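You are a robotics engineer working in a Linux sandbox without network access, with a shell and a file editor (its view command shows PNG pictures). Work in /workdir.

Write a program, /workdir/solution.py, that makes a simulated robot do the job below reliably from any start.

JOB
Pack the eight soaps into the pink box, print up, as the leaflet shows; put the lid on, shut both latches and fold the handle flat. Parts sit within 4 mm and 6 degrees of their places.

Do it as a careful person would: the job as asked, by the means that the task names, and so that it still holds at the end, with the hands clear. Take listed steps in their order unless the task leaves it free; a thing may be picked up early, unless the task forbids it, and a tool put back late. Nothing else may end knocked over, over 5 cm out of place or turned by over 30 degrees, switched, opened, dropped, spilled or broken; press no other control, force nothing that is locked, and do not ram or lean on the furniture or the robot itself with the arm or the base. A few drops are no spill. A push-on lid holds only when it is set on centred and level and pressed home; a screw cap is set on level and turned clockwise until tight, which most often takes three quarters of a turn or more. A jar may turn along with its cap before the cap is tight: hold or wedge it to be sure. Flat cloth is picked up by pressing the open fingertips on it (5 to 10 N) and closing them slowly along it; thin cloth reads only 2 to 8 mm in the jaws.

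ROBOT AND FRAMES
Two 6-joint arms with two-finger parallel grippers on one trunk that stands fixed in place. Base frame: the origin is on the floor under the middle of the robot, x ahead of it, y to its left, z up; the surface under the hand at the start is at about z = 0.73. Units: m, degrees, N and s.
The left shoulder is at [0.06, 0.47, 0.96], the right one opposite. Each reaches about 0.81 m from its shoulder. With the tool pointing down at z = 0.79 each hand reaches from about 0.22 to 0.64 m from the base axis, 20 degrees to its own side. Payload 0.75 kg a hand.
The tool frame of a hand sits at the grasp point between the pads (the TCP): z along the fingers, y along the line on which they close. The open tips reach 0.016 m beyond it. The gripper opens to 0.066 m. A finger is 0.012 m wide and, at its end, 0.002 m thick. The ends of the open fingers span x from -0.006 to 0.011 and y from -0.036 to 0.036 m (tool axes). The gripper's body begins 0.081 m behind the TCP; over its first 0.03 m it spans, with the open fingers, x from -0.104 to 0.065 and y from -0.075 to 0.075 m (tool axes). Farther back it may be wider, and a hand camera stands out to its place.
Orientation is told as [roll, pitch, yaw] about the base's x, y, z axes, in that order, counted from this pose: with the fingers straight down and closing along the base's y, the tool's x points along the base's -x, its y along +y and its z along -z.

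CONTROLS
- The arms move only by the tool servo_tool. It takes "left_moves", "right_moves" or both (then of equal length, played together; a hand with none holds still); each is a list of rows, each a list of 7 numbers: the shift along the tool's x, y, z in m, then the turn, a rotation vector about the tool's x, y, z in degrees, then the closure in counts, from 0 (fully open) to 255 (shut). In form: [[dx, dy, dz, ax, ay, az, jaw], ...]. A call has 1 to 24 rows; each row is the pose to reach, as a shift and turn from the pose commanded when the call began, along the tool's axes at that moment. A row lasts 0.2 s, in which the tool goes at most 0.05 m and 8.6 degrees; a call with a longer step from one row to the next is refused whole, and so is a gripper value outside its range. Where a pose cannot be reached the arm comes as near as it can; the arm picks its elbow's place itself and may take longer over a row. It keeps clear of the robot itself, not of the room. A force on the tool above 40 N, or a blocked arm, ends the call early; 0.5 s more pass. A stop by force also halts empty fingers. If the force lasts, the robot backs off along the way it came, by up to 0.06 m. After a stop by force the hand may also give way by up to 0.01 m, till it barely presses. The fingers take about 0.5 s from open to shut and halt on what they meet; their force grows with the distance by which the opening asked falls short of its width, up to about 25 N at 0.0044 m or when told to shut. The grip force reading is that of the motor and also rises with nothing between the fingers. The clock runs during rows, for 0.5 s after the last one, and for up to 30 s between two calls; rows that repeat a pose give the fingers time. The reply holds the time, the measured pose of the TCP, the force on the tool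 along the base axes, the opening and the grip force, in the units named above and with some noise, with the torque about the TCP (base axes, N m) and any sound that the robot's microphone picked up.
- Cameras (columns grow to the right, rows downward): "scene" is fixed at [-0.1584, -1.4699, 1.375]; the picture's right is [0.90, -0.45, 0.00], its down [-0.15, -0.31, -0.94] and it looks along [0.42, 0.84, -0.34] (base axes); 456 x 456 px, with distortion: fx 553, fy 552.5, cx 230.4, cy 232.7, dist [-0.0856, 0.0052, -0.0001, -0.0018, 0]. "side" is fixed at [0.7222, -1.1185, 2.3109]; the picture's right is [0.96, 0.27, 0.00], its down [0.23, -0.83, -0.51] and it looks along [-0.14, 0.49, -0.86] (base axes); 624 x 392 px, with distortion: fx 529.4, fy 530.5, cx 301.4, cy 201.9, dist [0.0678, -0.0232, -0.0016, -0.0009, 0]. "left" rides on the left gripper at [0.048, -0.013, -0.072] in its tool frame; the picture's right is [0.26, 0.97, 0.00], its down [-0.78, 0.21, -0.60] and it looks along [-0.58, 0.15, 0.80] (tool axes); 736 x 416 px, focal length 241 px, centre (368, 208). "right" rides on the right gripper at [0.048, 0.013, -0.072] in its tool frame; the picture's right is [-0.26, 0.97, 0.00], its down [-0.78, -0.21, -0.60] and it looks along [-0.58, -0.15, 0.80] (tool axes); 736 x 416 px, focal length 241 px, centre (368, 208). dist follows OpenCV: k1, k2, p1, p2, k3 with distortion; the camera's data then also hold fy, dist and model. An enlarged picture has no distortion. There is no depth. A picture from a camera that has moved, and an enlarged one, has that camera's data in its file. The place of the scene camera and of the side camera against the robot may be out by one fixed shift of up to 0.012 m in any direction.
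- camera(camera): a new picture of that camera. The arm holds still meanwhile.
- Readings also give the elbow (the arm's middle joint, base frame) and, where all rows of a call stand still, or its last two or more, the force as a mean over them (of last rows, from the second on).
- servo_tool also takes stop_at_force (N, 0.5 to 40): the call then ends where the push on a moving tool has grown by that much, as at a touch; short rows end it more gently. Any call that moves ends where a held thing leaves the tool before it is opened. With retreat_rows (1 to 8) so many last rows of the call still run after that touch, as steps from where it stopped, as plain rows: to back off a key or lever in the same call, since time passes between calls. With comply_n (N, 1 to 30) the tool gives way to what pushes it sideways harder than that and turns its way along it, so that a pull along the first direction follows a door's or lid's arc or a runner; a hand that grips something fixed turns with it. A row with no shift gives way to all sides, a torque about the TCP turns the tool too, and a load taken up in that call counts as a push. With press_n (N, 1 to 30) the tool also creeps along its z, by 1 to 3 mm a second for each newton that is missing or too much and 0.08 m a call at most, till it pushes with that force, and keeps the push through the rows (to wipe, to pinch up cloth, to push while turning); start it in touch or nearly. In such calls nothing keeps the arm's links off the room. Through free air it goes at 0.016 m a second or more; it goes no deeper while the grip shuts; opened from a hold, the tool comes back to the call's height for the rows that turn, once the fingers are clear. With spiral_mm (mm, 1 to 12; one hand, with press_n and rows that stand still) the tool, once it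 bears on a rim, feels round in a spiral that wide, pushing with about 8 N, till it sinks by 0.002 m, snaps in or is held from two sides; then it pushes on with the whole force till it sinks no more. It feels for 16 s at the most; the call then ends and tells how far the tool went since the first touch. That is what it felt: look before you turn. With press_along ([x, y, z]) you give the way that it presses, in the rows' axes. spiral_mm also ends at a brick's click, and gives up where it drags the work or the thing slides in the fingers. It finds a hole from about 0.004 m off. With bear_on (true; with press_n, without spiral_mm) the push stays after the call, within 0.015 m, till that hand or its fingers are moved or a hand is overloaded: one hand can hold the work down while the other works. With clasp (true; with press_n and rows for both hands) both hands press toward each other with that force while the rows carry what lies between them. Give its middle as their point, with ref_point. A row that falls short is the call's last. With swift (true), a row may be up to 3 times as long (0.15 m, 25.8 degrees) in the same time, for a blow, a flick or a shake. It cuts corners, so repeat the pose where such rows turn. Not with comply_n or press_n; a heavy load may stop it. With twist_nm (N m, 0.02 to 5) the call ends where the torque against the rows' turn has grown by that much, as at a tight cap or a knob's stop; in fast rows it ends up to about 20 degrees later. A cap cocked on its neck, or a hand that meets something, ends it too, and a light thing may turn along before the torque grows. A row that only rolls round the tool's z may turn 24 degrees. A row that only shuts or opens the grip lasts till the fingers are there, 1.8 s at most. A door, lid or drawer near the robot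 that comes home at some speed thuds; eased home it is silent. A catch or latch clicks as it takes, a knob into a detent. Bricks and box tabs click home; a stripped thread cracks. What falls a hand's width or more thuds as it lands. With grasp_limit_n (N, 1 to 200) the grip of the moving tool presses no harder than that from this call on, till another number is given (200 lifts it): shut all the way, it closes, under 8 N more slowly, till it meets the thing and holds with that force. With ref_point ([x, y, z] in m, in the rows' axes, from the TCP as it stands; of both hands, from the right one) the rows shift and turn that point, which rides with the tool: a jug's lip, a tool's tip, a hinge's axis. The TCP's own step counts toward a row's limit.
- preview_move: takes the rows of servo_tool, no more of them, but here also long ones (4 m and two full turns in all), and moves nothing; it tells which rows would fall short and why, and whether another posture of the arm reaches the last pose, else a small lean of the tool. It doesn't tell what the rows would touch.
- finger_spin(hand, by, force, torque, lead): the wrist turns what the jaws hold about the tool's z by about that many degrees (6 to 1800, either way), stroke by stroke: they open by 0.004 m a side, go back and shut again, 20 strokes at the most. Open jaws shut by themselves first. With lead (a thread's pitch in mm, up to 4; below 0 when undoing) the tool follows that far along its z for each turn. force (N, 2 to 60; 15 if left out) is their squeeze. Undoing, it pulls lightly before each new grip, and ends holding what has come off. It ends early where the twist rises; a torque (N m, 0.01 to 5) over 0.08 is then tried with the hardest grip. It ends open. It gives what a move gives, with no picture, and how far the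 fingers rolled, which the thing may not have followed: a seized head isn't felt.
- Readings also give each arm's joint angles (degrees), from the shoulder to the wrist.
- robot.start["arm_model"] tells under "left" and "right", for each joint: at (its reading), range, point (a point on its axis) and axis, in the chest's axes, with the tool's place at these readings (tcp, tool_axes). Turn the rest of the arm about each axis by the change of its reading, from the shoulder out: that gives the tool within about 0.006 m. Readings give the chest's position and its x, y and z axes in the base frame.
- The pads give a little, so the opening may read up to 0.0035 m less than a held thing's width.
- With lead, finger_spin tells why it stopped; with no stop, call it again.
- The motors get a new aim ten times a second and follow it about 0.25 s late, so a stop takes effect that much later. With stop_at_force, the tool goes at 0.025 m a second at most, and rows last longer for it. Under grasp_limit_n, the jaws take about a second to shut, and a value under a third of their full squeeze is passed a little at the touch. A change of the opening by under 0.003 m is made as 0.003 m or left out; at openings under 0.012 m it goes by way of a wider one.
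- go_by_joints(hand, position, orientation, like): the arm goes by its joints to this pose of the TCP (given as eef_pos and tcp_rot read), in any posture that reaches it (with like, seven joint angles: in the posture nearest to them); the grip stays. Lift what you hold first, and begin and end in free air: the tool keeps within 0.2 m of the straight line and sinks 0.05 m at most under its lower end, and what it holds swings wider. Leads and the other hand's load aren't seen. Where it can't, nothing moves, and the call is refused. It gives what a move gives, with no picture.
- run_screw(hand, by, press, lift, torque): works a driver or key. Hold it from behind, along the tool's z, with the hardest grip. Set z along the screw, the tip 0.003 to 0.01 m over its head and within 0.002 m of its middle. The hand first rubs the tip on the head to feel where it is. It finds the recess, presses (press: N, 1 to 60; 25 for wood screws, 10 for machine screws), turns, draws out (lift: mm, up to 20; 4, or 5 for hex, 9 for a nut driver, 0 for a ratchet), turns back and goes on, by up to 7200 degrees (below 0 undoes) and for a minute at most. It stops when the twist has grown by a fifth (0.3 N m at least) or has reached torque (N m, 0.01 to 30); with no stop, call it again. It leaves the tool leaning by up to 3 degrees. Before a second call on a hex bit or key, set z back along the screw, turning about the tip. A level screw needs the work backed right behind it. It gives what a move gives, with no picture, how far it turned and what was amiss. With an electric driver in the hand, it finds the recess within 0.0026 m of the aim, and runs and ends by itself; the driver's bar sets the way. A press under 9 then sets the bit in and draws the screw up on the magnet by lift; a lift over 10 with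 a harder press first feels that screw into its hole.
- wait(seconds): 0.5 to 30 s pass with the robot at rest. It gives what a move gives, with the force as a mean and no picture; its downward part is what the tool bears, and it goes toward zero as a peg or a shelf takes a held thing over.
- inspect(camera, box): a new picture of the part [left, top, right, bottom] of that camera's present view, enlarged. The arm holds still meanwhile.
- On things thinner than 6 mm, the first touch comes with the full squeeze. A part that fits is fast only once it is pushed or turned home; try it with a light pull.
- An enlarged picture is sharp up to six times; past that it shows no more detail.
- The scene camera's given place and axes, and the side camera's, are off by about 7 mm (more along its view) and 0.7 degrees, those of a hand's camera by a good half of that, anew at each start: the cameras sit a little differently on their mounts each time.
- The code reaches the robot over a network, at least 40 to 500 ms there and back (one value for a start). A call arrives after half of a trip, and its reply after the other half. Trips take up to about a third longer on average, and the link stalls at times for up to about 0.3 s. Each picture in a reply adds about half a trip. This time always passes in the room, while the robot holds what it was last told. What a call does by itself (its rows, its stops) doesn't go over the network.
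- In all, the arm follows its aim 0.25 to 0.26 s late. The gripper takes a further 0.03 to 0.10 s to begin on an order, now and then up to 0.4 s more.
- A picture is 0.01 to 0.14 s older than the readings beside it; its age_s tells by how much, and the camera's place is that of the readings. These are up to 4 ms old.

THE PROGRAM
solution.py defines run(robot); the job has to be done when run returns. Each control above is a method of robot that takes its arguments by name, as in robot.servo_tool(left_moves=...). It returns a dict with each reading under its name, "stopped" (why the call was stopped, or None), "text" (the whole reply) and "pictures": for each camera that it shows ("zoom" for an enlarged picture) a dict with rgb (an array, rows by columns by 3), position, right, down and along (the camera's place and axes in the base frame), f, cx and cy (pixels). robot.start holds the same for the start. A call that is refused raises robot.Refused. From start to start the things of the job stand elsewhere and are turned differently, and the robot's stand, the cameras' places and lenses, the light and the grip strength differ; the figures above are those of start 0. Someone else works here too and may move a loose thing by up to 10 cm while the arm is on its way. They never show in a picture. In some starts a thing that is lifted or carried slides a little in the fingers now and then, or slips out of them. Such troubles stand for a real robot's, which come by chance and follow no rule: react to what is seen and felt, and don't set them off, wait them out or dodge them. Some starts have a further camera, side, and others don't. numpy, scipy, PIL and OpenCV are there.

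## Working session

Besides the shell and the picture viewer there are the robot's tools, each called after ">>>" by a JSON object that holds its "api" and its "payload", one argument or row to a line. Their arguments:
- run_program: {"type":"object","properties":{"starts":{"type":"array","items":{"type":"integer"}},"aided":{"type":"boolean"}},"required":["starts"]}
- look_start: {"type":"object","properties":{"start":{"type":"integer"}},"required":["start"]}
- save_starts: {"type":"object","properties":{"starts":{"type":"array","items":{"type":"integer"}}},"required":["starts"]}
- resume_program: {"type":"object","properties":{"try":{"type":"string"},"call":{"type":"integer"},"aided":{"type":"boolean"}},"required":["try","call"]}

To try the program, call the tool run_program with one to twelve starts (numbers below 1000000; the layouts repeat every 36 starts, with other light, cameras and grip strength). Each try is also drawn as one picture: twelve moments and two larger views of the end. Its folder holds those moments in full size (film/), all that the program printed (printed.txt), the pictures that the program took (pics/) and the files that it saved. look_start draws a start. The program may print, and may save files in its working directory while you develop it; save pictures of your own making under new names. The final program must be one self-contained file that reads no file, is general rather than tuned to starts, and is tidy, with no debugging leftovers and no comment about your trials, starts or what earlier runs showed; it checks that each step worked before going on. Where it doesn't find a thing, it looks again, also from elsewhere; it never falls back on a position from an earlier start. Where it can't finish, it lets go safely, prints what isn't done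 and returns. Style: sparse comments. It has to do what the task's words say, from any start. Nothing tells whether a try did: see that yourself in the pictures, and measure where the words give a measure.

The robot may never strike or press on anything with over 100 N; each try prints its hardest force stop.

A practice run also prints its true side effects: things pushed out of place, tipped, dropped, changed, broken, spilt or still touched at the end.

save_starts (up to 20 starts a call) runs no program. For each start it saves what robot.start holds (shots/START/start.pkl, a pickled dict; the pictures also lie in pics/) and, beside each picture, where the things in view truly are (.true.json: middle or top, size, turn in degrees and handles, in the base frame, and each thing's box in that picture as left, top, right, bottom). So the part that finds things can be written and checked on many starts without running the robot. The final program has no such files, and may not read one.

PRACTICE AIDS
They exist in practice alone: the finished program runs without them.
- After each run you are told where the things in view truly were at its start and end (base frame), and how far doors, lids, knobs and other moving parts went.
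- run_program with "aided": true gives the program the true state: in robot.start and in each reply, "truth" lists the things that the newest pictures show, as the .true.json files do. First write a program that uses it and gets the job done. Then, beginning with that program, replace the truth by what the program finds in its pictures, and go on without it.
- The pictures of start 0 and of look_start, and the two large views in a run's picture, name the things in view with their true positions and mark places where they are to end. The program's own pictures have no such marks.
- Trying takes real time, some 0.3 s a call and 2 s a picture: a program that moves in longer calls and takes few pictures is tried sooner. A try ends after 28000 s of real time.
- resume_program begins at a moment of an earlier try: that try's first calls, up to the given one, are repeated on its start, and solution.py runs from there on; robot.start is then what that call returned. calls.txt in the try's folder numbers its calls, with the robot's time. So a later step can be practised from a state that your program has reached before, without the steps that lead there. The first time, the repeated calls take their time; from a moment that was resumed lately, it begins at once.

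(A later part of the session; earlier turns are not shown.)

>>> {"api": "run_program", "payload": {
  "starts": [397,400,403,406,409,412,415,418,421,424,427,430],
  "aided": true
}}

```text
start 397: the program ran to its end; ended at 1153 s after 607 calls; force stops 0; side effects: none; picture: runs/040_start397/film.png
truly, at the start (base frame, m): storage box middle [0.397, -0.231, 0.805], turned -15.0 degrees; soap pack middle [0.33, 0.398, 0.747], turned -90.0 degrees; soap pack middle [0.486, -0.017, 0.747], turned -3.0 degrees; soap pack middle [0.407, 0.126, 0.745], turned 19.0 degrees; soap pack middle [0.236, 0.127, 0.752], turned -96.0 degrees; soap pack middle [0.479, 0.287, 0.752], turned -58.0 degrees; soap pack middle [0.289, 0.005, 0.747], turned 15.0 degrees; soap pack middle [0.535, 0.09, 0.747], turned -91.0 degrees; soap pack middle [0.343, 0.263, 0.745], turned -90.0 degrees; soap box lid middle [0.448, -0.586, 0.741], turned 68.0 degrees; pink box left latch middle [0.247, -0.191, 0.841], turned to 168.0 degrees (shut 0.0, open 168.0); leaflet middle [0.689, 0.275, 0.863], turned -94.0 degrees
truly, at the end (base frame, m): storage box middle [0.401, -0.241, 0.805], turned -81.0 degrees; soap pack middle [0.389, -0.172, 0.785], turned 9.0 degrees; soap pack middle [0.412, -0.313, 0.75], turned -171.0 degrees; soap pack middle [0.391, -0.172, 0.818], turned 9.0 degrees; soap pack middle [0.401, -0.24, 0.755], turned -171.0 degrees; soap pack middle [0.401, -0.241, 0.799], turned 9.0 degrees; soap pack middle [0.39, -0.169, 0.75], turned 8.0 degrees; soap pack middle [0.411, -0.311, 0.785], turned -171.0 degrees; soap pack middle [0.411, -0.311, 0.818], turned -171.0 degrees; soap box lid middle [0.399, -0.242, 0.88], turned 99.0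 degrees; pink box right latch middle [0.425, -0.402, 0.87], turned to 0.0 degrees (shut 0.0, open 168.0); soap lid carry handle middle [0.424, -0.238, 0.887], turned to -0.0 degrees (shut 0.0, open 90.0)
truly, parts that move: pink box left latch turns from 0 (shut) to 168 (open) degrees: 168 at the start, 0 to 168 on the way, 0 at the end; soap lid carry handle turns from 0 (shut) to 90 (open) degrees: 90 at the start, -0 to 92 on the way, -0 at the end; pink box right latch turns from 0 (shut) to 168 (open) degrees: 168 at the start, 0 to 168 on the way, 0 at the end
[91]regrip [ 0.    15.     0.015] 0.007127769868023298; [149][149] ! right hand out of reach, approached as far as arm can: row 4 (row 4: arm would meet robot's body; short by 0.01 m and 0.0 degrees); [158][158] ! stopped in row 5 (right hand): arm was blocked (hand on robot's body); commanded pose is now measured one; [158]stopped in row 5 (right hand): arm was blocked (hand on robot's body); commanded pose is now measured one; [519][519] ! heard: click; [554][554] ! heard: click; [607]The box is packed and shut. wall 1130

start 400: the program ran to its end; ended at 1143 s after 626 calls; force stops 0; side effects: none; picture: runs/040_start400/film.png
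truly, at the start (base frame, m): storage box middle [0.468, -0.27, 0.805], turned 104.0 degrees; soap pack middle [0.291, 0.196, 0.747], turned -96.0 degrees; soap pack middle [0.477, -0.016, 0.747], turned -96.0 degrees; soap pack middle [0.586, 0.16, 0.745], turned -129.0 degrees; soap pack middle [0.302, 0.012, 0.752], turned 83.0 degrees; soap pack middle [0.482, 0.162, 0.752], turned -90.0 degrees; soap pack middle [0.386, 0.005, 0.747], turned -88.0 degrees; soap pack middle [0.581, 0.008, 0.747], turned -103.0 degrees; soap pack middle [0.378, 0.165, 0.745], turned -95.0 degrees; soap box lid middle [0.467, -0.631, 0.741], turned -176.0 degrees; pink box right latch middle [0.43, -0.119, 0.841], turned to 168.0 degrees (shut 0.0, open 168.0); pink box left latch middle [0.506, -0.421, 0.841], turned to 168.0 degrees (shut 0.0, open 168.0)
truly, at the end (base frame, m): storage box middle [0.468, -0.266, 0.805], turned 104.0 degrees; soap pack middle [0.486, -0.336, 0.75], turned -166.0 degrees; soap pack middle [0.45, -0.198, 0.785], turned 15.0 degrees; soap pack middle [0.485, -0.334, 0.818], turned -165.0 degrees; soap pack middle [0.468, -0.266, 0.755], turned 15.0 degrees; soap pack middle [0.467, -0.266, 0.799], turned 14.0 degrees; soap pack middle [0.451, -0.198, 0.75], turned -165.0 degrees; soap pack middle [0.485, -0.334, 0.785], turned -166.0 degrees; soap pack middle [0.451, -0.198, 0.818], turned 14.0 degrees; soap box lid middle [0.467, -0.265, 0.88], turned -76.0 degrees; pink box left latch middle [0.508, -0.424, 0.87], turned to 0.0 degrees (shut 0.0, open 168.0); soap lid carry handle middle [0.443, -0.272, 0.887], turned to -0.0 degrees (shut 0.0, open 90.0)
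truly, parts that move: pink box right latch turns from 0 (shut) to 168 (open) degrees: 168 at the start, -0 to 168 on the way, 0 at the end; pink box left latch turns from 0 (shut) to 168 (open) degrees: 168 at the start, -0 to 168 on the way, 0 at the end; soap lid carry handle turns from 0 (shut) to 90 (open) degrees: 90 at the start, -0 to 90.3 on the way, -0 at the end
[61]regrip [ 0.    15.     0.015] 0.005956295764466907; [85]regrip [11.    18.     0.024] 0.00413552574923573; [105]regrip [11.    18.     0.021] 0.00413552574923573; [234]red soap lies elsewhere; [550][550] ! heard: click; [584][584] ! heard: click; [626]The box is packed and shut. wall 1124

start 403: the program ran to its end; ended at 1077 s after 641 calls; force stops 0; side effects: none; picture: runs/040_start403/film.png
truly, at the start (base frame, m): storage box middle [0.438, -0.25, 0.805], turned -90.0 degrees; soap pack middle [0.275, 0.161, 0.747], turned 58.0 degrees; soap pack middle [0.356, -0.008, 0.747], turned 122.0 degrees; soap pack middle [0.587, 0.234, 0.745], turned -23.0 degrees; soap pack middle [0.284, -0.207, 0.752], turned -97.0 degrees; soap pack middle [0.474, 0.202, 0.752], turned -90.0 degrees; soap pack middle [0.638, -0.18, 0.747], turned -15.0 degrees; soap pack middle [0.565, -0.021, 0.747], turned -17.0 degrees; soap pack middle [0.379, 0.196, 0.745], turned -91.0 degrees; soap box lid middle [0.47, -0.618, 0.741], turned -108.0 degrees; pink box left latch middle [0.438, -0.094, 0.841], turned to 168.0 degrees (shut 0.0, open 168.0); pink box right latch middle [0.438, -0.406, 0.841], turned to 168.0 degrees (shut 0.0, open 168.0)
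truly, at the end (base frame, m): storage box middle [0.432, -0.264, 0.805], turned -81.0 degrees; soap pack middle [0.443, -0.335, 0.75], turned 10.0 degrees; soap pack middle [0.421, -0.193, 0.785], turned 9.0 degrees; soap pack middle [0.444, -0.334, 0.818], turned -171.0 degrees; soap pack middle [0.431, -0.264, 0.799], turned -170.0 degrees; soap pack middle [0.432, -0.265, 0.755], turned 10.0 degrees; soap pack middle [0.422, -0.193, 0.75], turned 9.0 degrees; soap pack middle [0.443, -0.333, 0.785], turned -171.0 degrees; soap pack middle [0.422, -0.194, 0.818], turned 9.0 degrees; soap box lid middle [0.432, -0.264, 0.88], turned -81.0 degrees; pink box right latch middle [0.458, -0.426, 0.87], turned to 0.0 degrees (shut 0.0, open 168.0); soap lid carry handle middle [0.407, -0.268, 0.887], turned to -0.0 degrees (shut 0.0, open 90.0)
truly, parts that move: pink box left latch turns from 0 (shut) to 168 (open) degrees: 168 at the start, 0 to 168 on the way, 0 at the end; pink box right latch turns from 0 (shut) to 168 (open) degrees: 168 at the start, -0 to 168 on the way, 0 at the end; soap lid carry handle turns from 0 (shut) to 90 (open) degrees: 90 at the start, -0 to 90 on the way, -0 at the end
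[116]red soap is not where it was; [148]regrip [ 0.    15.     0.018] 0.006294939512085401; [576][576] ! heard: click; [608][608] ! heard: click; [641]The box is packed and shut. wall 1133

start 406: the program ran to its end; ended at 1075 s after 691 calls; force stops 0; side effects: none; picture: runs/040_start406/film.png
truly, at the start (base frame, m): storage box middle [0.629, -0.281, 0.805], turned 156.0 degrees; soap pack middle [0.326, 0.3, 0.747], turned 68.0 degrees; soap pack middle [0.361, -0.26, 0.747], turned -118.0 degrees; soap pack middle [0.629, 0.251, 0.745], turned -111.0 degrees; soap pack middle [0.357, -0.076, 0.752], turned -8.0 degrees; soap pack middle [0.523, 0.21, 0.752], turned 85.0 degrees; soap pack middle [0.473, 0.066, 0.747], turned -77.0 degrees; soap pack middle [0.599, 0.022, 0.747], turned -40.0 degrees; soap pack middle [0.431, 0.26, 0.745], turned -102.0 degrees; soap box lid middle [0.531, -0.622, 0.741], turned -163.0 degrees; pink box right latch middle [0.487, -0.218, 0.841], turned to 168.0 degrees (shut 0.0, open 168.0)
truly, at the end (base frame, m): storage box middle [0.426, -0.306, 0.805], turned 96.0 degrees; soap pack middle [0.432, -0.379, 0.75], turned 6.0 degrees; soap pack middle [0.421, -0.236, 0.75], turned 6.0 degrees; soap pack middle [0.434, -0.377, 0.818], turned 6.0 degrees; soap pack middle [0.425, -0.307, 0.799], turned 6.0 degrees; soap pack middle [0.426, -0.308, 0.755], turned 6.0 degrees; soap pack middle [0.419, -0.237, 0.785], turned 6.0 degrees; soap pack middle [0.433, -0.377, 0.785], turned 5.0 degrees; soap pack middle [0.421, -0.236, 0.818], turned 6.0 degrees; soap box lid middle [0.425, -0.308, 0.88], turned -84.0 degrees; soap lid carry handle middle [0.4, -0.31, 0.887], turned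 to -0.0 degrees (shut 0.0, open 90.0)
truly, parts that move: pink box right latch turns from 0 (shut) to 168 (open) degrees: 168 at the start, 0 to 168 on the way, 0 at the end; soap lid carry handle turns from 0 (shut) to 90 (open) degrees: 90 at the start, -0 to 92 on the way, -0 at the end; pink box left latch turns from 0 (shut) to 168 (open) degrees: 168 at the start, 0 to 168 on the way, 0 at the end
[42]red soap lies elsewhere; [113]regrip [ 0.    15.     0.015] 0.006356488554915912; [135]regrip [13.    21.     0.027] 0.004146380431107516; [510][510] ! stopped in row 4 (right hand): held thing left tool; commanded pose is now measured one; [510]stopped in row 4 (right hand): held thing left tool; commanded pose is now measured one; [612][612] ! heard: click; [654][654] ! heard: click; [691]The box is packed and shut. wall 1122

start 409: the program ran to its end; ended at 1115 s after 699 calls; force stops 0; side effects: none; picture: runs/040_start409/film.png
truly, at the start (base frame, m): storage box middle [0.404, -0.229, 0.805], turned 5.0 degrees; soap pack middle [0.331, 0.319, 0.747], turned 34.0 degrees; soap pack middle [0.476, -0.044, 0.747], turned -150.0 degrees; soap pack middle [0.574, 0.266, 0.745], turned -95.0 degrees; soap pack middle [0.308, 0.09, 0.752], turned 9.0 degrees; soap pack middle [0.452, 0.334, 0.752], turned -78.0 degrees; soap pack middle [0.468, 0.165, 0.747], turned -105.0 degrees; soap pack middle [0.592, 0.029, 0.747], turned 91.0 degrees; soap pack middle [0.304, -0.014, 0.745], turned 11.0 degrees; soap box lid middle [0.483, -0.592, 0.741], turned 130.0 degrees; pink box left latch middle [0.248, -0.242, 0.841], turned to 168.0 degrees (shut 0.0, open 168.0)
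truly, at the end (base frame, m): storage box middle [0.384, -0.291, 0.805], turned -82.0 degrees; soap box lid middle [0.384, -0.29, 0.88], turned 98.0 degrees; pink box right latch middle [0.407, -0.452, 0.87], turned to 0.0 degrees (shut 0.0, open 168.0); soap lid carry handle middle [0.409, -0.286, 0.887], turned to -0.0 degrees (shut 0.0, open 90.0)
truly, parts that move: pink box left latch turns from 0 (shut) to 168 (open) degrees: 168 at the start, 0 to 168 on the way, 0 at the end; soap lid carry handle turns from 0 (shut) to 90 (open) degrees: 90 at the start, -0 to 92 on the way, -0 at the end; pink box right latch turns from 0 (shut) to 168 (open) degrees: 168 at the start, -0 to 168 on the way, 0 at the end
[86]regrip [ 0.    15.     0.015] 0.005565170038876549; [331]right arm finds no clear way; [568][568] ! heard: click; [614]a latch has not shut; [646][646] ! heard: click; [699]The box is packed and shut. wall 1186

start 412: the program ran to its end; ended at 1004 s after 607 calls; force stops 0; side effects: none; picture: runs/040_start412/film.png
truly, at the start (base frame, m): storage box middle [0.444, -0.268, 0.805], turned 4.0 degrees; soap pack middle [0.23, 0.084, 0.747], turned 78.0 degrees; soap pack middle [0.426, 0.005, 0.747], turned -92.0 degrees; soap pack middle [0.529, 0.241, 0.745], turned -97.0 degrees; soap pack middle [0.349, -0.102, 0.752], turned -180.0 degrees; soap pack middle [0.447, 0.14, 0.752], turned -92.0 degrees; soap pack middle [0.325, 0.008, 0.747], turned -93.0 degrees; soap pack middle [0.526, -0.081, 0.747], turned -114.0 degrees; soap pack middle [0.352, 0.206, 0.745], turned -79.0 degrees; soap box lid middle [0.476, -0.601, 0.741], turned 55.0 degrees; pink box left latch middle [0.289, -0.279, 0.841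], turned to 168.0 degrees (shut 0.0, open 168.0); leaflet middle [0.706, 0.115, 0.863], turned -91.0 degrees
truly, at the end (base frame, m): storage box middle [0.358, -0.261, 0.805], turned -82.0 degrees; soap pack middle [0.368, -0.331, 0.785], turned 8.0 degrees; soap pack middle [0.368, -0.331, 0.75], turned -173.0 degrees; soap pack middle [0.369, -0.331, 0.818], turned 8.0 degrees; soap pack middle [0.358, -0.261, 0.755], turned 8.0 degrees; soap pack middle [0.357, -0.261, 0.799], turned -172.0 degrees; soap pack middle [0.35, -0.191, 0.75], turned -173.0 degrees; soap pack middle [0.347, -0.191, 0.785], turned 9.0 degrees; soap pack middle [0.349, -0.19, 0.818], turned -172.0 degrees; soap box lid middle [0.36, -0.262, 0.88], turned 98.0 degrees; pink box right latch middle [0.381, -0.422, 0.87], turned to 0.0 degrees (shut 0.0, open 168.0); soap lid carry handle middle [0.384, -0.258, 0.887], turned to -0.0 degrees (shut 0.0, open 90.0)
truly, parts that move: pink box left latch turns from 0 (shut) to 168 (open) degrees: 168 at the start, -0 to 168 on the way, 0 at the end; soap lid carry handle turns from 0 (shut) to 90 (open) degrees: 90 at the start, -0 to 92 on the way, -0 at the end; pink box right latch turns from 0 (shut) to 168 (open) degrees: 167.9 at the start, -0 to 168 on the way, 0 at the end
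[97]regrip [ 0.    15.     0.015] 0.005433095513903113; [181]red soap lies elsewhere; [519][519] ! heard: click; [551][551] ! heard: click; [607]The box is packed and shut. wall 1052

start 415: the program ran to its end; ended at 1033 s after 702 calls; force stops 0; side effects: none; picture: runs/040_start415/film.png
truly, at the start (base frame, m): storage box middle [0.489, -0.207, 0.805], turned -104.0 degrees; soap pack middle [0.386, 0.242, 0.747], turned 79.0 degrees; soap pack middle [0.572, 0.084, 0.747], turned -100.0 degrees; soap pack middle [0.695, 0.169, 0.745], turned -75.0 degrees; soap pack middle [0.386, 0.064, 0.752], turned -86.0 degrees; soap pack middle [0.576, 0.225, 0.752], turned -78.0 degrees; soap pack middle [0.473, 0.059, 0.747], turned -95.0 degrees; soap pack middle [0.686, -0.327, 0.747], turned -89.0 degrees; soap pack middle [0.485, 0.214, 0.745], turned -94.0 degrees; soap box lid middle [0.62, -0.621, 0.741], turned 114.0 degrees; pink box right latch middle [0.452, -0.358, 0.841], turned to 168.0 degrees (shut 0.0, open 168.0)
truly, at the end (base frame, m): storage box middle [0.427, -0.268, 0.805], turned -82.0 degrees; soap pack middle [0.418, -0.198, 0.75], turned -172.0 degrees; soap pack middle [0.436, -0.337, 0.785], turned -172.0 degrees; soap pack middle [0.417, -0.198, 0.818], turned -172.0 degrees; soap pack middle [0.427, -0.267, 0.755], turned 8.0 degrees; soap pack middle [0.427, -0.268, 0.799], turned -172.0 degrees; soap pack middle [0.437, -0.338, 0.75], turned -172.0 degrees; soap pack middle [0.418, -0.199, 0.785], turned 8.0 degrees; soap pack middle [0.437, -0.338, 0.818], turned -171.0 degrees; soap box lid middle [0.426, -0.269, 0.88], turned 98.0 degrees; pink box right latch middle [0.45, -0.43,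 0.87], turned to 0.0 degrees (shut 0.0, open 168.0); soap lid carry handle middle [0.451, -0.265, 0.887], turned to -0.0 degrees (shut 0.0, open 90.0)
truly, parts that move: pink box right latch turns from 0 (shut) to 168 (open) degrees: 168 at the start, -0 to 168 on the way, 0 at the end; soap lid carry handle turns from 0 (shut) to 90 (open) degrees: 90 at the start, -0 to 92 on the way, -0 at the end; pink box left latch turns from 0 (shut) to 168 (open) degrees: 168 at the start, 0 to 168 on the way, 0 at the end
[107]regrip [ 0.    15.     0.015] 0.0048035536711219795; [168]regrip [13.    19.5    0.024] 0.002369215751164666; [277]a finger landed on red soap; [624][624] ! heard: click; [659][659] ! heard: click; [702]The box is packed and shut. wall 1094

start 418: the program ran to its end; ended at 1303 s after 705 calls; force stops 0; side effects: none; picture: runs/040_start418/film.png
truly, at the start (base frame, m): storage box middle [0.468, -0.323, 0.805], turned 0.0 degrees; soap pack middle [0.334, 0.278, 0.747], turned 95.0 degrees; soap pack middle [0.311, 0.13, 0.747], turned 46.0 degrees; soap pack middle [0.576, 0.231, 0.745], turned -174.0 degrees; soap pack middle [0.354, -0.006, 0.752], turned -14.0 degrees; soap pack middle [0.466, 0.185, 0.752], turned -91.0 degrees; soap pack middle [0.343, -0.146, 0.747], turned -149.0 degrees; soap pack middle [0.564, 0.109, 0.747], turned -91.0 degrees; soap pack middle [0.579, -0.109, 0.745], turned 8.0 degrees; soap box lid middle [0.452, -0.622, 0.741], turned 7.0 degrees; pink box left latch middle [0.312, -0.324, 0.841], turned to 168.0 degrees (shut 0.0, open 168.0)
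truly, at the end (base frame, m): storage box middle [0.436, -0.279, 0.805], turned 95.0 degrees; soap pack middle [0.43, -0.209, 0.785], turned 4.0 degrees; soap pack middle [0.443, -0.35, 0.75], turned -176.0 degrees; soap pack middle [0.443, -0.349, 0.818], turned 6.0 degrees; soap pack middle [0.437, -0.28, 0.755], turned 5.0 degrees; soap pack middle [0.436, -0.28, 0.799], turned 5.0 degrees; soap pack middle [0.43, -0.208, 0.75], turned -173.0 degrees; soap pack middle [0.442, -0.349, 0.785], turned -175.0 degrees; soap box lid middle [0.435, -0.28, 0.88], turned 95.0 degrees; pink box left latch middle [0.45, -0.442, 0.87], turned to 0.0 degrees (shut 0.0, open 168.0); soap lid carry handle middle [0.46, -0.278, 0.887], turned to -0.0 degrees (shut 0.0, open 90.0)
truly, parts that move: pink box left latch turns from 0 (shut) to 168 (open) degrees: 168 at the start, -0 to 168 on the way, 0 at the end; soap lid carry handle turns from 0 (shut) to 90 (open) degrees: 90 at the start, -0 to 92 on the way, -0 at the end; pink box right latch turns from 0 (shut) to 168 (open) degrees: 168 at the start, -0 to 168 on the way, 0 at the end
[131]regrip [ 0.    15.     0.015] 0.00616225064643075; [195]regrip [-14.    22.5    0.03] 0.003904669857682827; [231][231] ! stopped in row 8 (left hand): held thing left tool; commanded pose is now measured one; [231]stopped in row 8 (left hand): held thing left tool; commanded pose is now measured one; [247][247] ! stopped in row 2 (left hand): held thing left tool; commanded pose is now measured one; [247]stopped in row 2 (left hand): held thing left tool; commanded pose is now measured one; [295][295] ! stopped in row 7 (right hand): held thing left tool; commanded pose is now measured one; [295]stopped in row 7 (right hand): held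 thing left tool; commanded pose is now measured one; [631][631] ! heard: click; [669][669] ! heard: click; [705]The box is packed and shut. wall 1306

start 421: the program ran to its end; ended at 1049 s after 658 calls; force stops 0; side effects: none; picture: runs/040_start421/film.png
truly, at the start (base frame, m): storage box middle [0.448, -0.143, 0.805], turned -87.0 degrees; soap pack middle [0.284, 0.295, 0.747], turned -93.0 degrees; soap pack middle [0.626, -0.173, 0.747], turned -108.0 degrees; soap pack middle [0.587, 0.29, 0.745], turned 93.0 degrees; soap pack middle [0.281, -0.032, 0.752], turned -80.0 degrees; soap pack middle [0.483, 0.37, 0.752], turned 91.0 degrees; soap pack middle [0.384, 0.108, 0.747], turned -103.0 degrees; soap pack middle [0.551, 0.153, 0.747], turned 165.0 degrees; soap pack middle [0.364, 0.288, 0.745], turned -87.0 degrees; soap box lid middle [0.494, -0.556, 0.741], turned 24.0 degrees; pink box left latch middle [0.441, 0.013, 0.841], turned to 168.0 degrees (shut 0.0, open 168.0); pink box right latch middle [0.455, -0.298, 0.841], turned to 168.0 degrees (shut 0.0, open 168.0)
truly, at the end (base frame, m): storage box middle [0.412, -0.271, 0.805], turned 98.0 degrees; soap pack middle [0.422, -0.34, 0.785], turned 9.0 degrees; soap pack middle [0.402, -0.202, 0.785], turned 9.0 degrees; soap pack middle [0.402, -0.202, 0.818], turned 9.0 degrees; soap pack middle [0.412, -0.27, 0.755], turned -171.0 degrees; soap pack middle [0.412, -0.271, 0.799], turned 9.0 degrees; soap pack middle [0.422, -0.343, 0.75], turned -171.0 degrees; soap pack middle [0.401, -0.2, 0.75], turned 8.0 degrees; soap pack middle [0.424, -0.34, 0.818], turned 9.0 degrees; soap box lid middle [0.41, -0.27, 0.88], turned 98.0 degrees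; pink box left latch middle [0.436, -0.432, 0.87], turned to 0.0 degrees (shut 0.0, open 168.0); soap lid carry handle middle [0.435, -0.266, 0.887], turned to -0.0 degrees (shut 0.0, open 90.0)
truly, parts that move: pink box left latch turns from 0 (shut) to 168 (open) degrees: 168 at the start, -0 to 168 on the way, 0 at the end; pink box right latch turns from 0 (shut) to 168 (open) degrees: 168 at the start, -0 to 168 on the way, 0 at the end; soap lid carry handle turns from 0 (shut) to 90 (open) degrees: 90 at the start, -0 to 92 on the way, -0 at the end
[103]regrip [ 0.    15.     0.015] 0.007096778244788965; [550][550] ! heard: click; [619][619] ! heard: click; [658]The box is packed and shut. wall 1094

start 424: the program ran to its end; ended at 1103 s after 638 calls; force stops 0; side effects: none; picture: runs/040_start424/film.png
truly, at the start (base frame, m): storage box middle [0.488, -0.218, 0.805], turned -91.0 degrees; soap pack middle [0.335, 0.199, 0.747], turned -79.0 degrees; soap pack middle [0.699, -0.201, 0.747], turned -89.0 degrees; soap pack middle [0.621, 0.227, 0.745], turned -101.0 degrees; soap pack middle [0.322, -0.039, 0.752], turned 91.0 degrees; soap pack middle [0.526, 0.224, 0.752], turned -82.0 degrees; soap pack middle [0.442, 0.029, 0.747], turned 93.0 degrees; soap pack middle [0.57, 0.049, 0.747], turned 40.0 degrees; soap pack middle [0.43, 0.212, 0.745], turned -103.0 degrees; soap box lid middle [0.548, -0.617, 0.741], turned 144.0 degrees; pink box right latch middle [0.485, -0.374, 0.841], turned to 168.0 degrees (shut 0.0, open 168.0)
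truly, at the end (base frame, m): storage box middle [0.438, -0.264, 0.805], turned -83.0 degrees; soap pack middle [0.429, -0.193, 0.75], turned -172.0 degrees; soap pack middle [0.429, -0.193, 0.785], turned 6.0 degrees; soap pack middle [0.429, -0.193, 0.818], turned -172.0 degrees; soap pack middle [0.438, -0.264, 0.755], turned 7.0 degrees; soap pack middle [0.438, -0.264, 0.799], turned 8.0 degrees; soap pack middle [0.447, -0.335, 0.75], turned 8.0 degrees; soap pack middle [0.447, -0.334, 0.785], turned -172.0 degrees; soap pack middle [0.447, -0.334, 0.818], turned -172.0 degrees; soap box lid middle [0.438, -0.263, 0.88], turned -83.0 degrees; pink box right latch middle [0.459, -0.426, 0.87], turned to 0.0 degrees (shut 0.0, open 168.0); soap lid carry handle middle [0.413, -0.267, 0.887], turned to -0.0 degrees (shut 0.0, open 90.0)
truly, parts that move: pink box right latch turns from 0 (shut) to 168 (open) degrees: 168 at the start, -0 to 168 on the way, 0 at the end; soap lid carry handle turns from 0 (shut) to 90 (open) degrees: 90 at the start, -0 to 90 on the way, -0 at the end; pink box left latch turns from 0 (shut) to 168 (open) degrees: 168 at the start, -0 to 168 on the way, 0 at the end
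[130]regrip [ 0.    15.     0.015] 0.004282868015572955; [160]red soap is not where it was; [355][355] ! heard: thud; [355][355] ! stopped in row 8 (left hand): held thing left tool; commanded pose is now measured one; [355]stopped in row 8 (left hand): held thing left tool; commanded pose is now measured one; [569][569] ! heard: click; [605][605] ! heard: click; [638]The box is packed and shut. wall 1153

start 427: the program ran to its end; ended at 2035 s after 1287 calls; force stops 0; side effects: none; picture: runs/040_start427/film.png
truly, at the start (base frame, m): storage box middle [0.51, -0.192, 0.805], turned 179.0 degrees; soap pack middle [0.329, 0.337, 0.747], turned -91.0 degrees; soap pack middle [0.523, 0.161, 0.747], turned -88.0 degrees; soap pack middle [0.637, 0.394, 0.745], turned 85.0 degrees; soap pack middle [0.324, 0.151, 0.752], turned -86.0 degrees; soap pack middle [0.469, 0.32, 0.752], turned -74.0 degrees; soap pack middle [0.432, 0.168, 0.747], turned -82.0 degrees; soap pack middle [0.641, 0.063, 0.747], turned -64.0 degrees; soap pack middle [0.5, 0.016, 0.745], turned 26.0 degrees; soap box lid middle [0.492, -0.525, 0.741], turned -73.0 degrees; pink box right latch middle [0.354, -0.19, 0.841], turned to 168.0 degrees (shut 0.0, open 168.0)
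truly, at the end (base frame, m): storage box middle [0.437, -0.239, 0.805], turned -84.0 degrees; soap pack middle [0.429, -0.169, 0.785], turned 6.0 degrees; soap pack middle [0.429, -0.169, 0.75], turned -173.0 degrees; soap pack middle [0.445, -0.31, 0.818], turned 7.0 degrees; soap pack middle [0.436, -0.239, 0.755], turned -173.0 degrees; soap pack middle [0.437, -0.239, 0.799], turned 7.0 degrees; soap pack middle [0.444, -0.31, 0.75], turned 5.0 degrees; soap pack middle [0.444, -0.31, 0.785], turned -173.0 degrees; soap pack middle [0.43, -0.169, 0.818], turned 7.0 degrees; soap box lid middle [0.427, -0.249, 0.89], turned 96.0 degrees; pink box right latch middle [0.454, -0.394, 0.841], turned to 167.8 degrees (shut 0.0, open 168.0); soap lid carry handle middle [0.438, -0.249, 0.919], turned to 57.4 degrees (shut 0.0, open 90.0)
truly, parts that move: pink box right latch turns from 0 (shut) to 168 (open) degrees: 168 at the start, 167.8 to 168 on the way, 167.8 at the end; soap lid carry handle turns from 0 (shut) to 90 (open) degrees: 90 at the start, 57.4 to 90.6 on the way, 57.4 at the end; pink box left latch turns from 0 (shut) to 168 (open) degrees: 167.9 at the start, 167.8 to 167.9 on the way, 167.8 at the end
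[38]cream soap lies elsewhere; [119]regrip [ 0.    15.     0.018] 0.0067997638016672746; [405][405] ! stopped in row 6 (left hand): held thing left tool; commanded pose is now measured one; [405]stopped in row 6 (left hand): held thing left tool; commanded pose is now measured one; [590]box is not where it was; [658]not found: box; [728]not found: box; [797]not found: box; [867]not found: box; [936]not found: box; [1009]not found: box; [1076]not found: box; [1146]not found: box; [1216]not found: box; [1285]not found: box; [1287]Not done: shutting latches, folding handle wall 1832

start 430: the program ran to its end; ended at 1339 s after 748 calls; force stops 0; side effects: none; picture: runs/040_start430/film.png
truly, at the start (base frame, m): storage box middle [0.392, -0.137, 0.805], turned -90.0 degrees; soap pack middle [0.223, 0.287, 0.747], turned -82.0 degrees; soap pack middle [0.433, 0.105, 0.747], turned -90.0 degrees; soap pack middle [0.539, 0.306, 0.745], turned -75.0 degrees; soap pack middle [0.241, -0.072, 0.752], turned -82.0 degrees; soap pack middle [0.43, 0.249, 0.752], turned -82.0 degrees; soap pack middle [0.271, 0.117, 0.747], turned 129.0 degrees; soap pack middle [0.542, 0.128, 0.747], turned -108.0 degrees; soap pack middle [0.322, 0.263, 0.745], turned -98.0 degrees; soap box lid middle [0.536, -0.511, 0.741], turned 138.0 degrees; pink box left latch middle [0.392, 0.019, 0.841], turned to 168.0 degrees (shut 0.0, open 168.0); pink box right latch middle [0.393, -0.292, 0.841], turned to 168.0 degrees (shut 0.0, open 168.0)
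truly, at the end (base frame, m): storage box middle [0.395, -0.21, 0.805], turned -99.0 degrees; soap pack middle [0.407, -0.139, 0.75], turned -8.0 degrees; soap pack middle [0.406, -0.142, 0.818], turned -9.0 degrees; soap pack middle [0.394, -0.211, 0.799], turned -8.0 degrees; soap pack middle [0.394, -0.212, 0.755], turned -9.0 degrees; soap pack middle [0.384, -0.281, 0.75], turned -9.0 degrees; soap pack middle [0.384, -0.281, 0.785], turned -9.0 degrees; soap pack middle [0.385, -0.28, 0.818], turned 171.0 degrees; soap box lid middle [0.395, -0.211, 0.88], turned 81.0 degrees; pink box right latch middle [0.37, -0.372, 0.87], turned to 0.0 degrees (shut 0.0, open 168.0); soap lid carry handle middle [0.42, -0.214, 0.887], turned to -0.0 degrees (shut 0.0, open 90.0)
truly, parts that move: pink box left latch turns from 0 (shut) to 168 (open) degrees: 168 at the start, -0 to 168 on the way, 0 at the end; pink box right latch turns from 0 (shut) to 168 (open) degrees: 168 at the start, 0 to 168 on the way, 0 at the end; soap lid carry handle turns from 0 (shut) to 90 (open) degrees: 90 at the start, -0 to 92 on the way, -0 at the end
[56]a finger landed on red soap; [113]regrip [ 0.    15.     0.018] 0.00573912240820898; [369][369] ! right hand out of reach, approached as far as arm can: row 1 (row 1: arm would meet robot's body; short by 0.004 m and 0.0 degrees); [369]a finger landed on green soap; [523][523] ! stopped in row 6 (right hand): held thing left tool; commanded pose is now measured one; [523]stopped in row 6 (right hand): held thing left tool; commanded pose is now measured one; [618][618] ! heard: click; [666]a latch has not shut; [705][705] ! heard: click; [748]The box is packed and shut. wall 1322
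```

```bash
cd /workdir; ls runs | tail -15; wc -l dev/src/*.py; cat dev/src/j_close.py
```

```text
039_start240
039_start243
039_start246
040_start397
040_start400
040_start403
040_start406
040_start409
040_start412
040_start415
040_start418
040_start421
040_start424
040_start427
040_start430
   204 dev/src/a_core.py
   401 dev/src/b_vision.py
    98 dev/src/c_world.py
    73 dev/src/d_room.py
   213 dev/src/e_arm.py
   229 dev/src/f_plan.py
   319 dev/src/g_look.py
   261 dev/src/h_handle.py
   180 dev/src/i_pack.py
   291 dev/src/j_close.py
    44 dev/src/k_run.py
  2313 total
# ---------------------------------------------------------------- lid, latches and handle

LATCH_HINGE = shift(0.158, 0, -0.013)
HANDLE_HINGE = up(0.018)
HANDLE = np.array([[side * x, 0, r] for side in (1, -1) for x, r in (
    (0.005, 0.0345), (0.015, 0.0345), (0.025, 0.0345), (0.035, 0.0338), (0.043, 0.031), (0.05, 0.026),
    (0.054, 0.019), (0.053, 0.012))])

# The lower fingertip's ways round a latch's hinge, in mm outward and up. Its pad first drags the hanging
# flap out by its end, then gets under it, lifts it and tips it toward the lid.
BEFORE_FLAP, UNDER_FLAP = (14, -33), (-3, -33)
DRAG_OUT = [(-3, -24), (7, -22), (16, -17), (22, -25), BEFORE_FLAP]
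LIFT = [(0, -23), (9, -17), (16, -8), (19, 4), (16, 13), (11, 18), (6, 18), (1, 18), (-4, 18)]


def latch_tools(hinge, end, lean, swing, path):
    """Poses of a hand that points at the box's end, one finger over the other, its camera toward the robot."""
    x, z = np.transpose(path) / 1000
    turned = turn('z', swing) @ turn('y', lean) @ DOWN @ turn('z', end)
    tip = TIP @ shift(0, -np.sign(turned[2, 1]) * OPEN / 2)
    return hinge @ shift(x + 0.0045 * abs(np.sin(swing * DEG)), 0.02 * np.sin(swing * DEG), z) @ turned @ inv(tip)


def handle_angle(view, lid):
    """How far the handle leans from upright toward the lid's y: it is bluer and darker than the lid beside it."""
    angles = np.arange(-94.0, 95)
    bar = view.project(apply(lid @ HANDLE_HINGE @ turn('x', -angles), HANDLE))
    along = np.concatenate([np.gradient(half, axis=1) for half in np.split(bar, 2, 1)], 1)
    across = unit(along)[..., ::-1] * [1, -1] * view.f / norm(lid[:3, 3])
    inner = np.mean([sample(view.rgb, bar + k * across) for k in (-0.0015, 0, 0.0015)], 0)
    outer = np.mean([sample(view.rgb, bar + k * across) for k in (-0.007, 0.007)], 0)
    contrast = blueness(inner) - blueness(outer) + 0.008 * ramp(brighter(outer, inner), 0, 0.3)
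    score = (np.clip(contrast, -0.01, 0.04) * (sample(view.free, bar) > 0.99)).mean(1)
    print('handle score', score.max().round(4))  # DEBUG
    return angles[score.argmax()] if score.max() > 0.0058 else None


def flap_hangs(view, lid):
    """Whether the pink bar behind the latch toward the lid's x shows; None if the fingers hide the place."""
    bar = view.project(apply(lid @ LATCH_HINGE, grid([-0.004, 0, 0.0026], np.linspace(-0.02, 0.02, 9), [0.009])))
    shown = sample(view.free, bar) > 0.99
    return bool(np.median(redness(sample(view.rgb, bar))[shown]) > 0.05) if shown.sum() > 2 else None


def lid_rise(lid):
    """How far the highest edge of a lid stands above its place on the box."""
    return apply(lid, outline_points(LID_OUT, 0)[0])[:, 2].max() - TABLE - LID_SEAT


class Closing(Packing):
    def __init__(self, robot):
        super().__init__(robot)
        self.seated = self.latched = self.folded = False
        self.open_ends, self.off_centre = [-90, 90], []

    def lid_frame(self, end=90):
        """The lid's pose with x toward the robot's left (90) or right (-90)."""
        lid = up(LID_SEAT) @ self.pose(self.box)
        return lid @ turn('z', 180 * (lid[1, 0] * end < 0))

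    def seat_for(self, arm, grip, like):
        """The lid's place in the box's frame, the way round that is in reach and turns the tool like this pose."""
        def merit(seat):
            T = HOVER @ self.pose(self.box) @ seat @ grip
            return min(joint_margin(arm.joints_for(T)), 5) + T[:3, 1] @ like[:3, 1]

        return max((flat(0, 0, flip, LID_SEAT) for flip in (0, 180)), key=merit)

    def try_seat(self, arm, seat):
        """Lowers the lid; gives how high it stays."""
        def over(height):
            return up(height) @ self.pose(self.box) @ seat @ inv(arm.grasp)

        arm.line(over(0.022), learn=True)
        arm.settle(over(0.015), arm.grasp)
        self.check_held(arm)
        arm.settle(over(0.013), arm.grasp)
        self.lower(arm, over(-0.001), arm.grasp, 0.004)
        self.check_held(arm)
        lid = inv(self.pose(self.box)) @ arm.tool @ arm.grasp  # DEBUG
        print('lid', (lid[:3, 3] * 1000).round(1), tilt_of(lid).round(1), arm.force, true_lid(arm))  # DEBUG
        return lid_rise(arm.tool @ arm.grasp)

    def put_lid(self):
        self.off_centre = [soap.name for index, soap in self.filled.items() if self.misfit(index) > 1]
        self.station_box()
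        arm, grip = self.take('right'), LID_HOLDS[0].grip
        self.look_in_box(arm)
        # The lid will hide the box, so the arm first sees it from the posture that sets the lid on.
        above = up(0.03) @ self.pose(self.box) @ self.seat_for(arm, grip, arm.tool) @ grip
        self.glance(arm, self.box, above)
        self.fetch('lid', LID_HOLDS)
        seat = self.seat_for(arm, inv(arm.grasp), above)
        arm.travel(HOVER @ self.pose(self.box) @ seat @ inv(arm.grasp), self.layout())
        self.check_held(arm)
        for x, y in ((0, 0), (4, 0), (-4, 0), (0, 3.5), (0, -3.5), (7, 0), (-7, 0)):
            high = self.try_seat(arm, shift(x / 1000, y / 1000) @ seat)
            if not 0.0065 < high < 0.025:
                break
            arm.line(up(0.02) @ arm.tool, step=0.012)
            self.check_held(arm)
        if high > 0.0065:
            raise Setback('the lid does not go down')
        self.lid.packed = True
        self.release(arm, TABLE + LID_SEAT)
        arm.line(up(0.06) @ arm.tool, step=0.015)

    def write_off(self, arm):
        thing = arm.held
        super().write_off(arm)
        if thing is self.lid and self.over_box(self.pose(thing)[:3, 3]):
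            thing.packed = True

    def lift_off(self, arm, lid):
        self.estimate.put(self.lid, lid)
        self.lid.lean, arm.opening = inv(self.pose(self.lid)) @ lid, LID_HOLDS[0].opening
        T = max((lid @ hold.grip for hold in LID_HOLDS[:2]), key=lambda T: joint_margin(arm.joints_for(T)))
        arm.travel(HOVER @ T, self.layout())
        self.grasp(arm, self.lid, T, 0.04)

    def press_home(self, arm, lid):
        """Presses on the raised end of a lid that one latch holds, and draws it away from that latch."""
        lid = lid @ turn('z', 180 * (lid[2, 0] < 0))
        T, arm.opening = pose(apply(lid, [[0.1, 0, 0.02]])[0]) @ grip_pose(0, 0, 0), 0.02
        arm.travel(HOVER @ T, self.layout())
        arm.line(up(0.01) @ T, learn=True)
        for along in (0, 0.005, 0.01):
            arm.press(up(-0.006) @ pose(along * lid[:3, 0]) @ T, 10)
        arm.line(HOVER @ arm.tool)
        self.open_ends = [-90, 90]

    def check_lid(self):
        """Looks whether the lid lies flat on the box."""
        arm = self.take('right')
        arm.opening = OPEN
        for distance, aside in BOX_VIEWS:
            arm.travel(self.box_view(arm, distance + 0.03, aside), self.layout())
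            view = arm.picture()
            view.hide_fingers(arm.mount, arm.gap)
            sighting = follow_outline(view, inv(self.camera(view)) @ self.lid_frame(), lid_edges)
            if sighting:
                break
        else:
            self.lid.packed, self.lid.known, self.lid.z = self.latched, False, TABLE
            raise Setback('the lid is not seen on the box')
        lid = self.camera(view) @ sighting.T
        print('lid rise', round(lid_rise(lid) * 1000, 1), tilt_of(lid).round(1), sighting.match)  # DEBUG
        if lid_rise(lid) > 0.007:
            (self.press_home if self.latched else self.lift_off)(arm, lid)
            raise Setback('the lid lay askew')
        self.seated = True
        self.look_in_box(arm, 0.25)

    def see_closed(self, view, end=90):
        """The lid's frame as this picture's camera sees it."""
        if self.box not in view.sightings:
            self.box.known = False
            raise Setback('the box is not where it was')
        return view.sightings[self.box].T @ inv(self.pose(self.box)) @ self.lid_frame(end)

    def look_close(self, arm):
        """The arm's errors are little known where it points level, so each picture may shift it."""
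        self.estimate.doubt_arm(arm.hand, spread(0.003, 0.4))
        a = inv(self.pose(self.box)) @ arm.tool @ TIP  # DEBUG
        view = self.observe(arm)
        print('surprise', round(self.estimate.surprise), ((inv(self.pose(self.box)) @ arm.tool @ TIP - a)[:3, 3] * 1000).round(1))  # DEBUG
        return view

    def sight_end(self, arm, places):
        """Looks at the box's end from one place after the other till it shows."""
        for place in places:
            arm.travel(place, self.layout())
            if self.box in self.look_close(arm).sightings:
                return
        self.box.known = False
        raise Setback('the box is not where it was')

    def line_up(self, end):
        """Brings an arm before a latch; gives the arm, its poses along a path and a place to look from."""
        self.search([self.box])
        others = self.layout(self.box, self.lid)
        for swing, lean, hand in itertools.product((0, 10, -10, 20, -20, 30, -30, 42, -42), (88, 80), HANDS):
            def tools(*path):
                return latch_tools(self.lid_frame(end) @ LATCH_HINGE, end, lean, swing, path)

            def place(height):
                return up(height) @ tools(UNDER_FLAP)[0] @ shift(0.03, 0, -0.075)

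            way = np.concatenate([[place(0.11), place(0)], tools(UNDER_FLAP, *LIFT)])
            q, room = self.arms[hand].joints_for(way), gaps(others, apply(way, gripper_points(OPEN))).min()
            if joint_margin(q).min() > 3 and q[:, 2].min() > 20 and room > 0.015:
                arm = self.take(hand)
                arm.opening = OPEN
                self.sight_end(arm, map(place, (0.11, 0.14, 0.08)))
                self.sight_end(arm, map(place, (0, -0.01)))
                print('stroke', hand, swing, lean, q[2])  # DEBUG
                return arm, tools, place(0.11)
        raise Setback('a latch is out of reach')

    def stroke_latch(self, end):
        """Gives whether the latch clicked, and whether its flap still hangs."""
        arm, tools, place = self.line_up(end)
        def say(tag, p):  # DEBUG
            print(tag, p, (self.lid_frame(end)[:3, :3].T @ arm.miss(tools(p)[0]) * 1000).round(1), arm.force, (arm.command - arm.q).round(1))  # DEBUG
        for point in ((24, -44), (20, -24), BEFORE_FLAP):
            arm.line(*tools(point), learn=True)
        self.look_close(arm)
        arm.clicked = False
        for way in (DRAG_OUT, LIFT):
            for point in (BEFORE_FLAP, UNDER_FLAP):
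                arm.settle(tools(point)[0], across=0.002, upright=0.002, tries=3)
                say('at', point)  # DEBUG
            for point in way:
                T = tools(point)[0]
                arm.line(T, step=0.008)
                if not arm.clicked:
                    arm.settle(T, across=0.003, upright=0.003, tries=2)
                say('at', point)  # DEBUG
                if arm.clicked or norm(arm.miss(T)) > 0.009:
                    break
        arm.line(shift(*0.025 * self.lid_frame(end)[:3, 0]) @ arm.tool, place)
        self.estimate.loosen(self.box, (0.003, 0.003, 1))
        view = self.look_close(arm)
        hangs = flap_hangs(view, self.see_closed(view, end)) if self.box in view.sightings else None
        print('latch', arm.clicked, hangs, angles(arm))  # DEBUG
        return arm.clicked, not arm.clicked if hangs is None else hangs

    def shut_latch(self):
        """A latch clicks as it takes; one that stays up through three silent strokes was shut already."""
        for _ in range(3):
            clicked, hangs = self.stroke_latch(self.open_ends[0])
            if hangs:
                self.seated = False
                raise Setback('a latch has not shut')
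            if clicked:
                break
        self.open_ends, self.latched = self.open_ends[1:], True

    def see_handle(self):
        self.search([self.box])
        arm = self.take('right')
        arm.opening = 0.03
        for distance, aside in ((0.28, 40), (0.24, 28), (0.3, 55)):
            lid = self.lid_frame()
            yaws = yaw_of(lid) - np.array([aside, 50])
            view = self.look_at(arm, lid[:3, 3] + [0, 0, 0.02], distance, yaws, (36, 28), (0, -0.45, 1))
            angle = handle_angle(view, self.see_closed(view))
            print('handle', angle, angles(arm))  # DEBUG
            if angle is not None:
                return arm, angle
        raise Setback('the handle is not seen')

    def push_handle(self, arm, side, path):
        """Leads both fingertips along a path: mm toward one side of the handle's hinge and over it."""
        hinge, path = self.lid_frame() @ HANDLE_HINGE, np.array(path) / 1000
        for tilt in (0, 8, 16, 24):
            tools = hinge @ shift(0, side * path[:, 0], path[:, 1]) @ turn('z', -90) @ grip_pose(tilt, 0, 0)
            if arm.joints_for(tools)[:, 2].min() > 17:
                break
        arm.travel(up(0.03) @ tools[0], self.layout())
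        arm.line(tools[0], learn=True)
        arm.settle(tools[0], across=0.001, upright=0.002)
        arm.line(*tools[1:], step=0.008)
        print('pushed', (arm.miss(tools[-1]) * 1000).round(1), arm.force)  # DEBUG
        arm.line(up(0.03) @ shift(*(tools[-2] - tools[-1])[:3, 3] / 2) @ tools[-1])

    def fold_handle(self):
        """The handle folds to one side only; a light nudge tells which."""
        arm, angle = self.see_handle()
        side = 1 if angle > -3 else -1
        for depth in (0, 2, 4, 6, 8):
            if abs(angle) < 13:
                self.push_handle(arm, side, [(-21, 28), (depth, 28)])
                before, angle = angle, self.see_handle()[1]
                side *= 1 if side * (angle - before) > 4 else -1
        for depth in (0, 0, -4, -8):
            if abs(angle) < 13:
                break
            if abs(angle) < 50:
                self.push_handle(arm, np.sign(angle), [(-21, 28), (0, 27), (12, 21), (22, 12)])
                angle = self.see_handle()[1]
                continue
            reach, height = 34.5 * np.sin(abs(angle) * DEG), 34.5 * np.cos(angle * DEG)
            self.push_handle(arm, np.sign(angle), [(reach, height + 12), (33, height / 2), (34, depth)])
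            angle = self.see_handle()[1]
            self.folded = abs(angle) >= 84
            if self.folded:
                return
        raise Setback('the handle does not fold flat')
```

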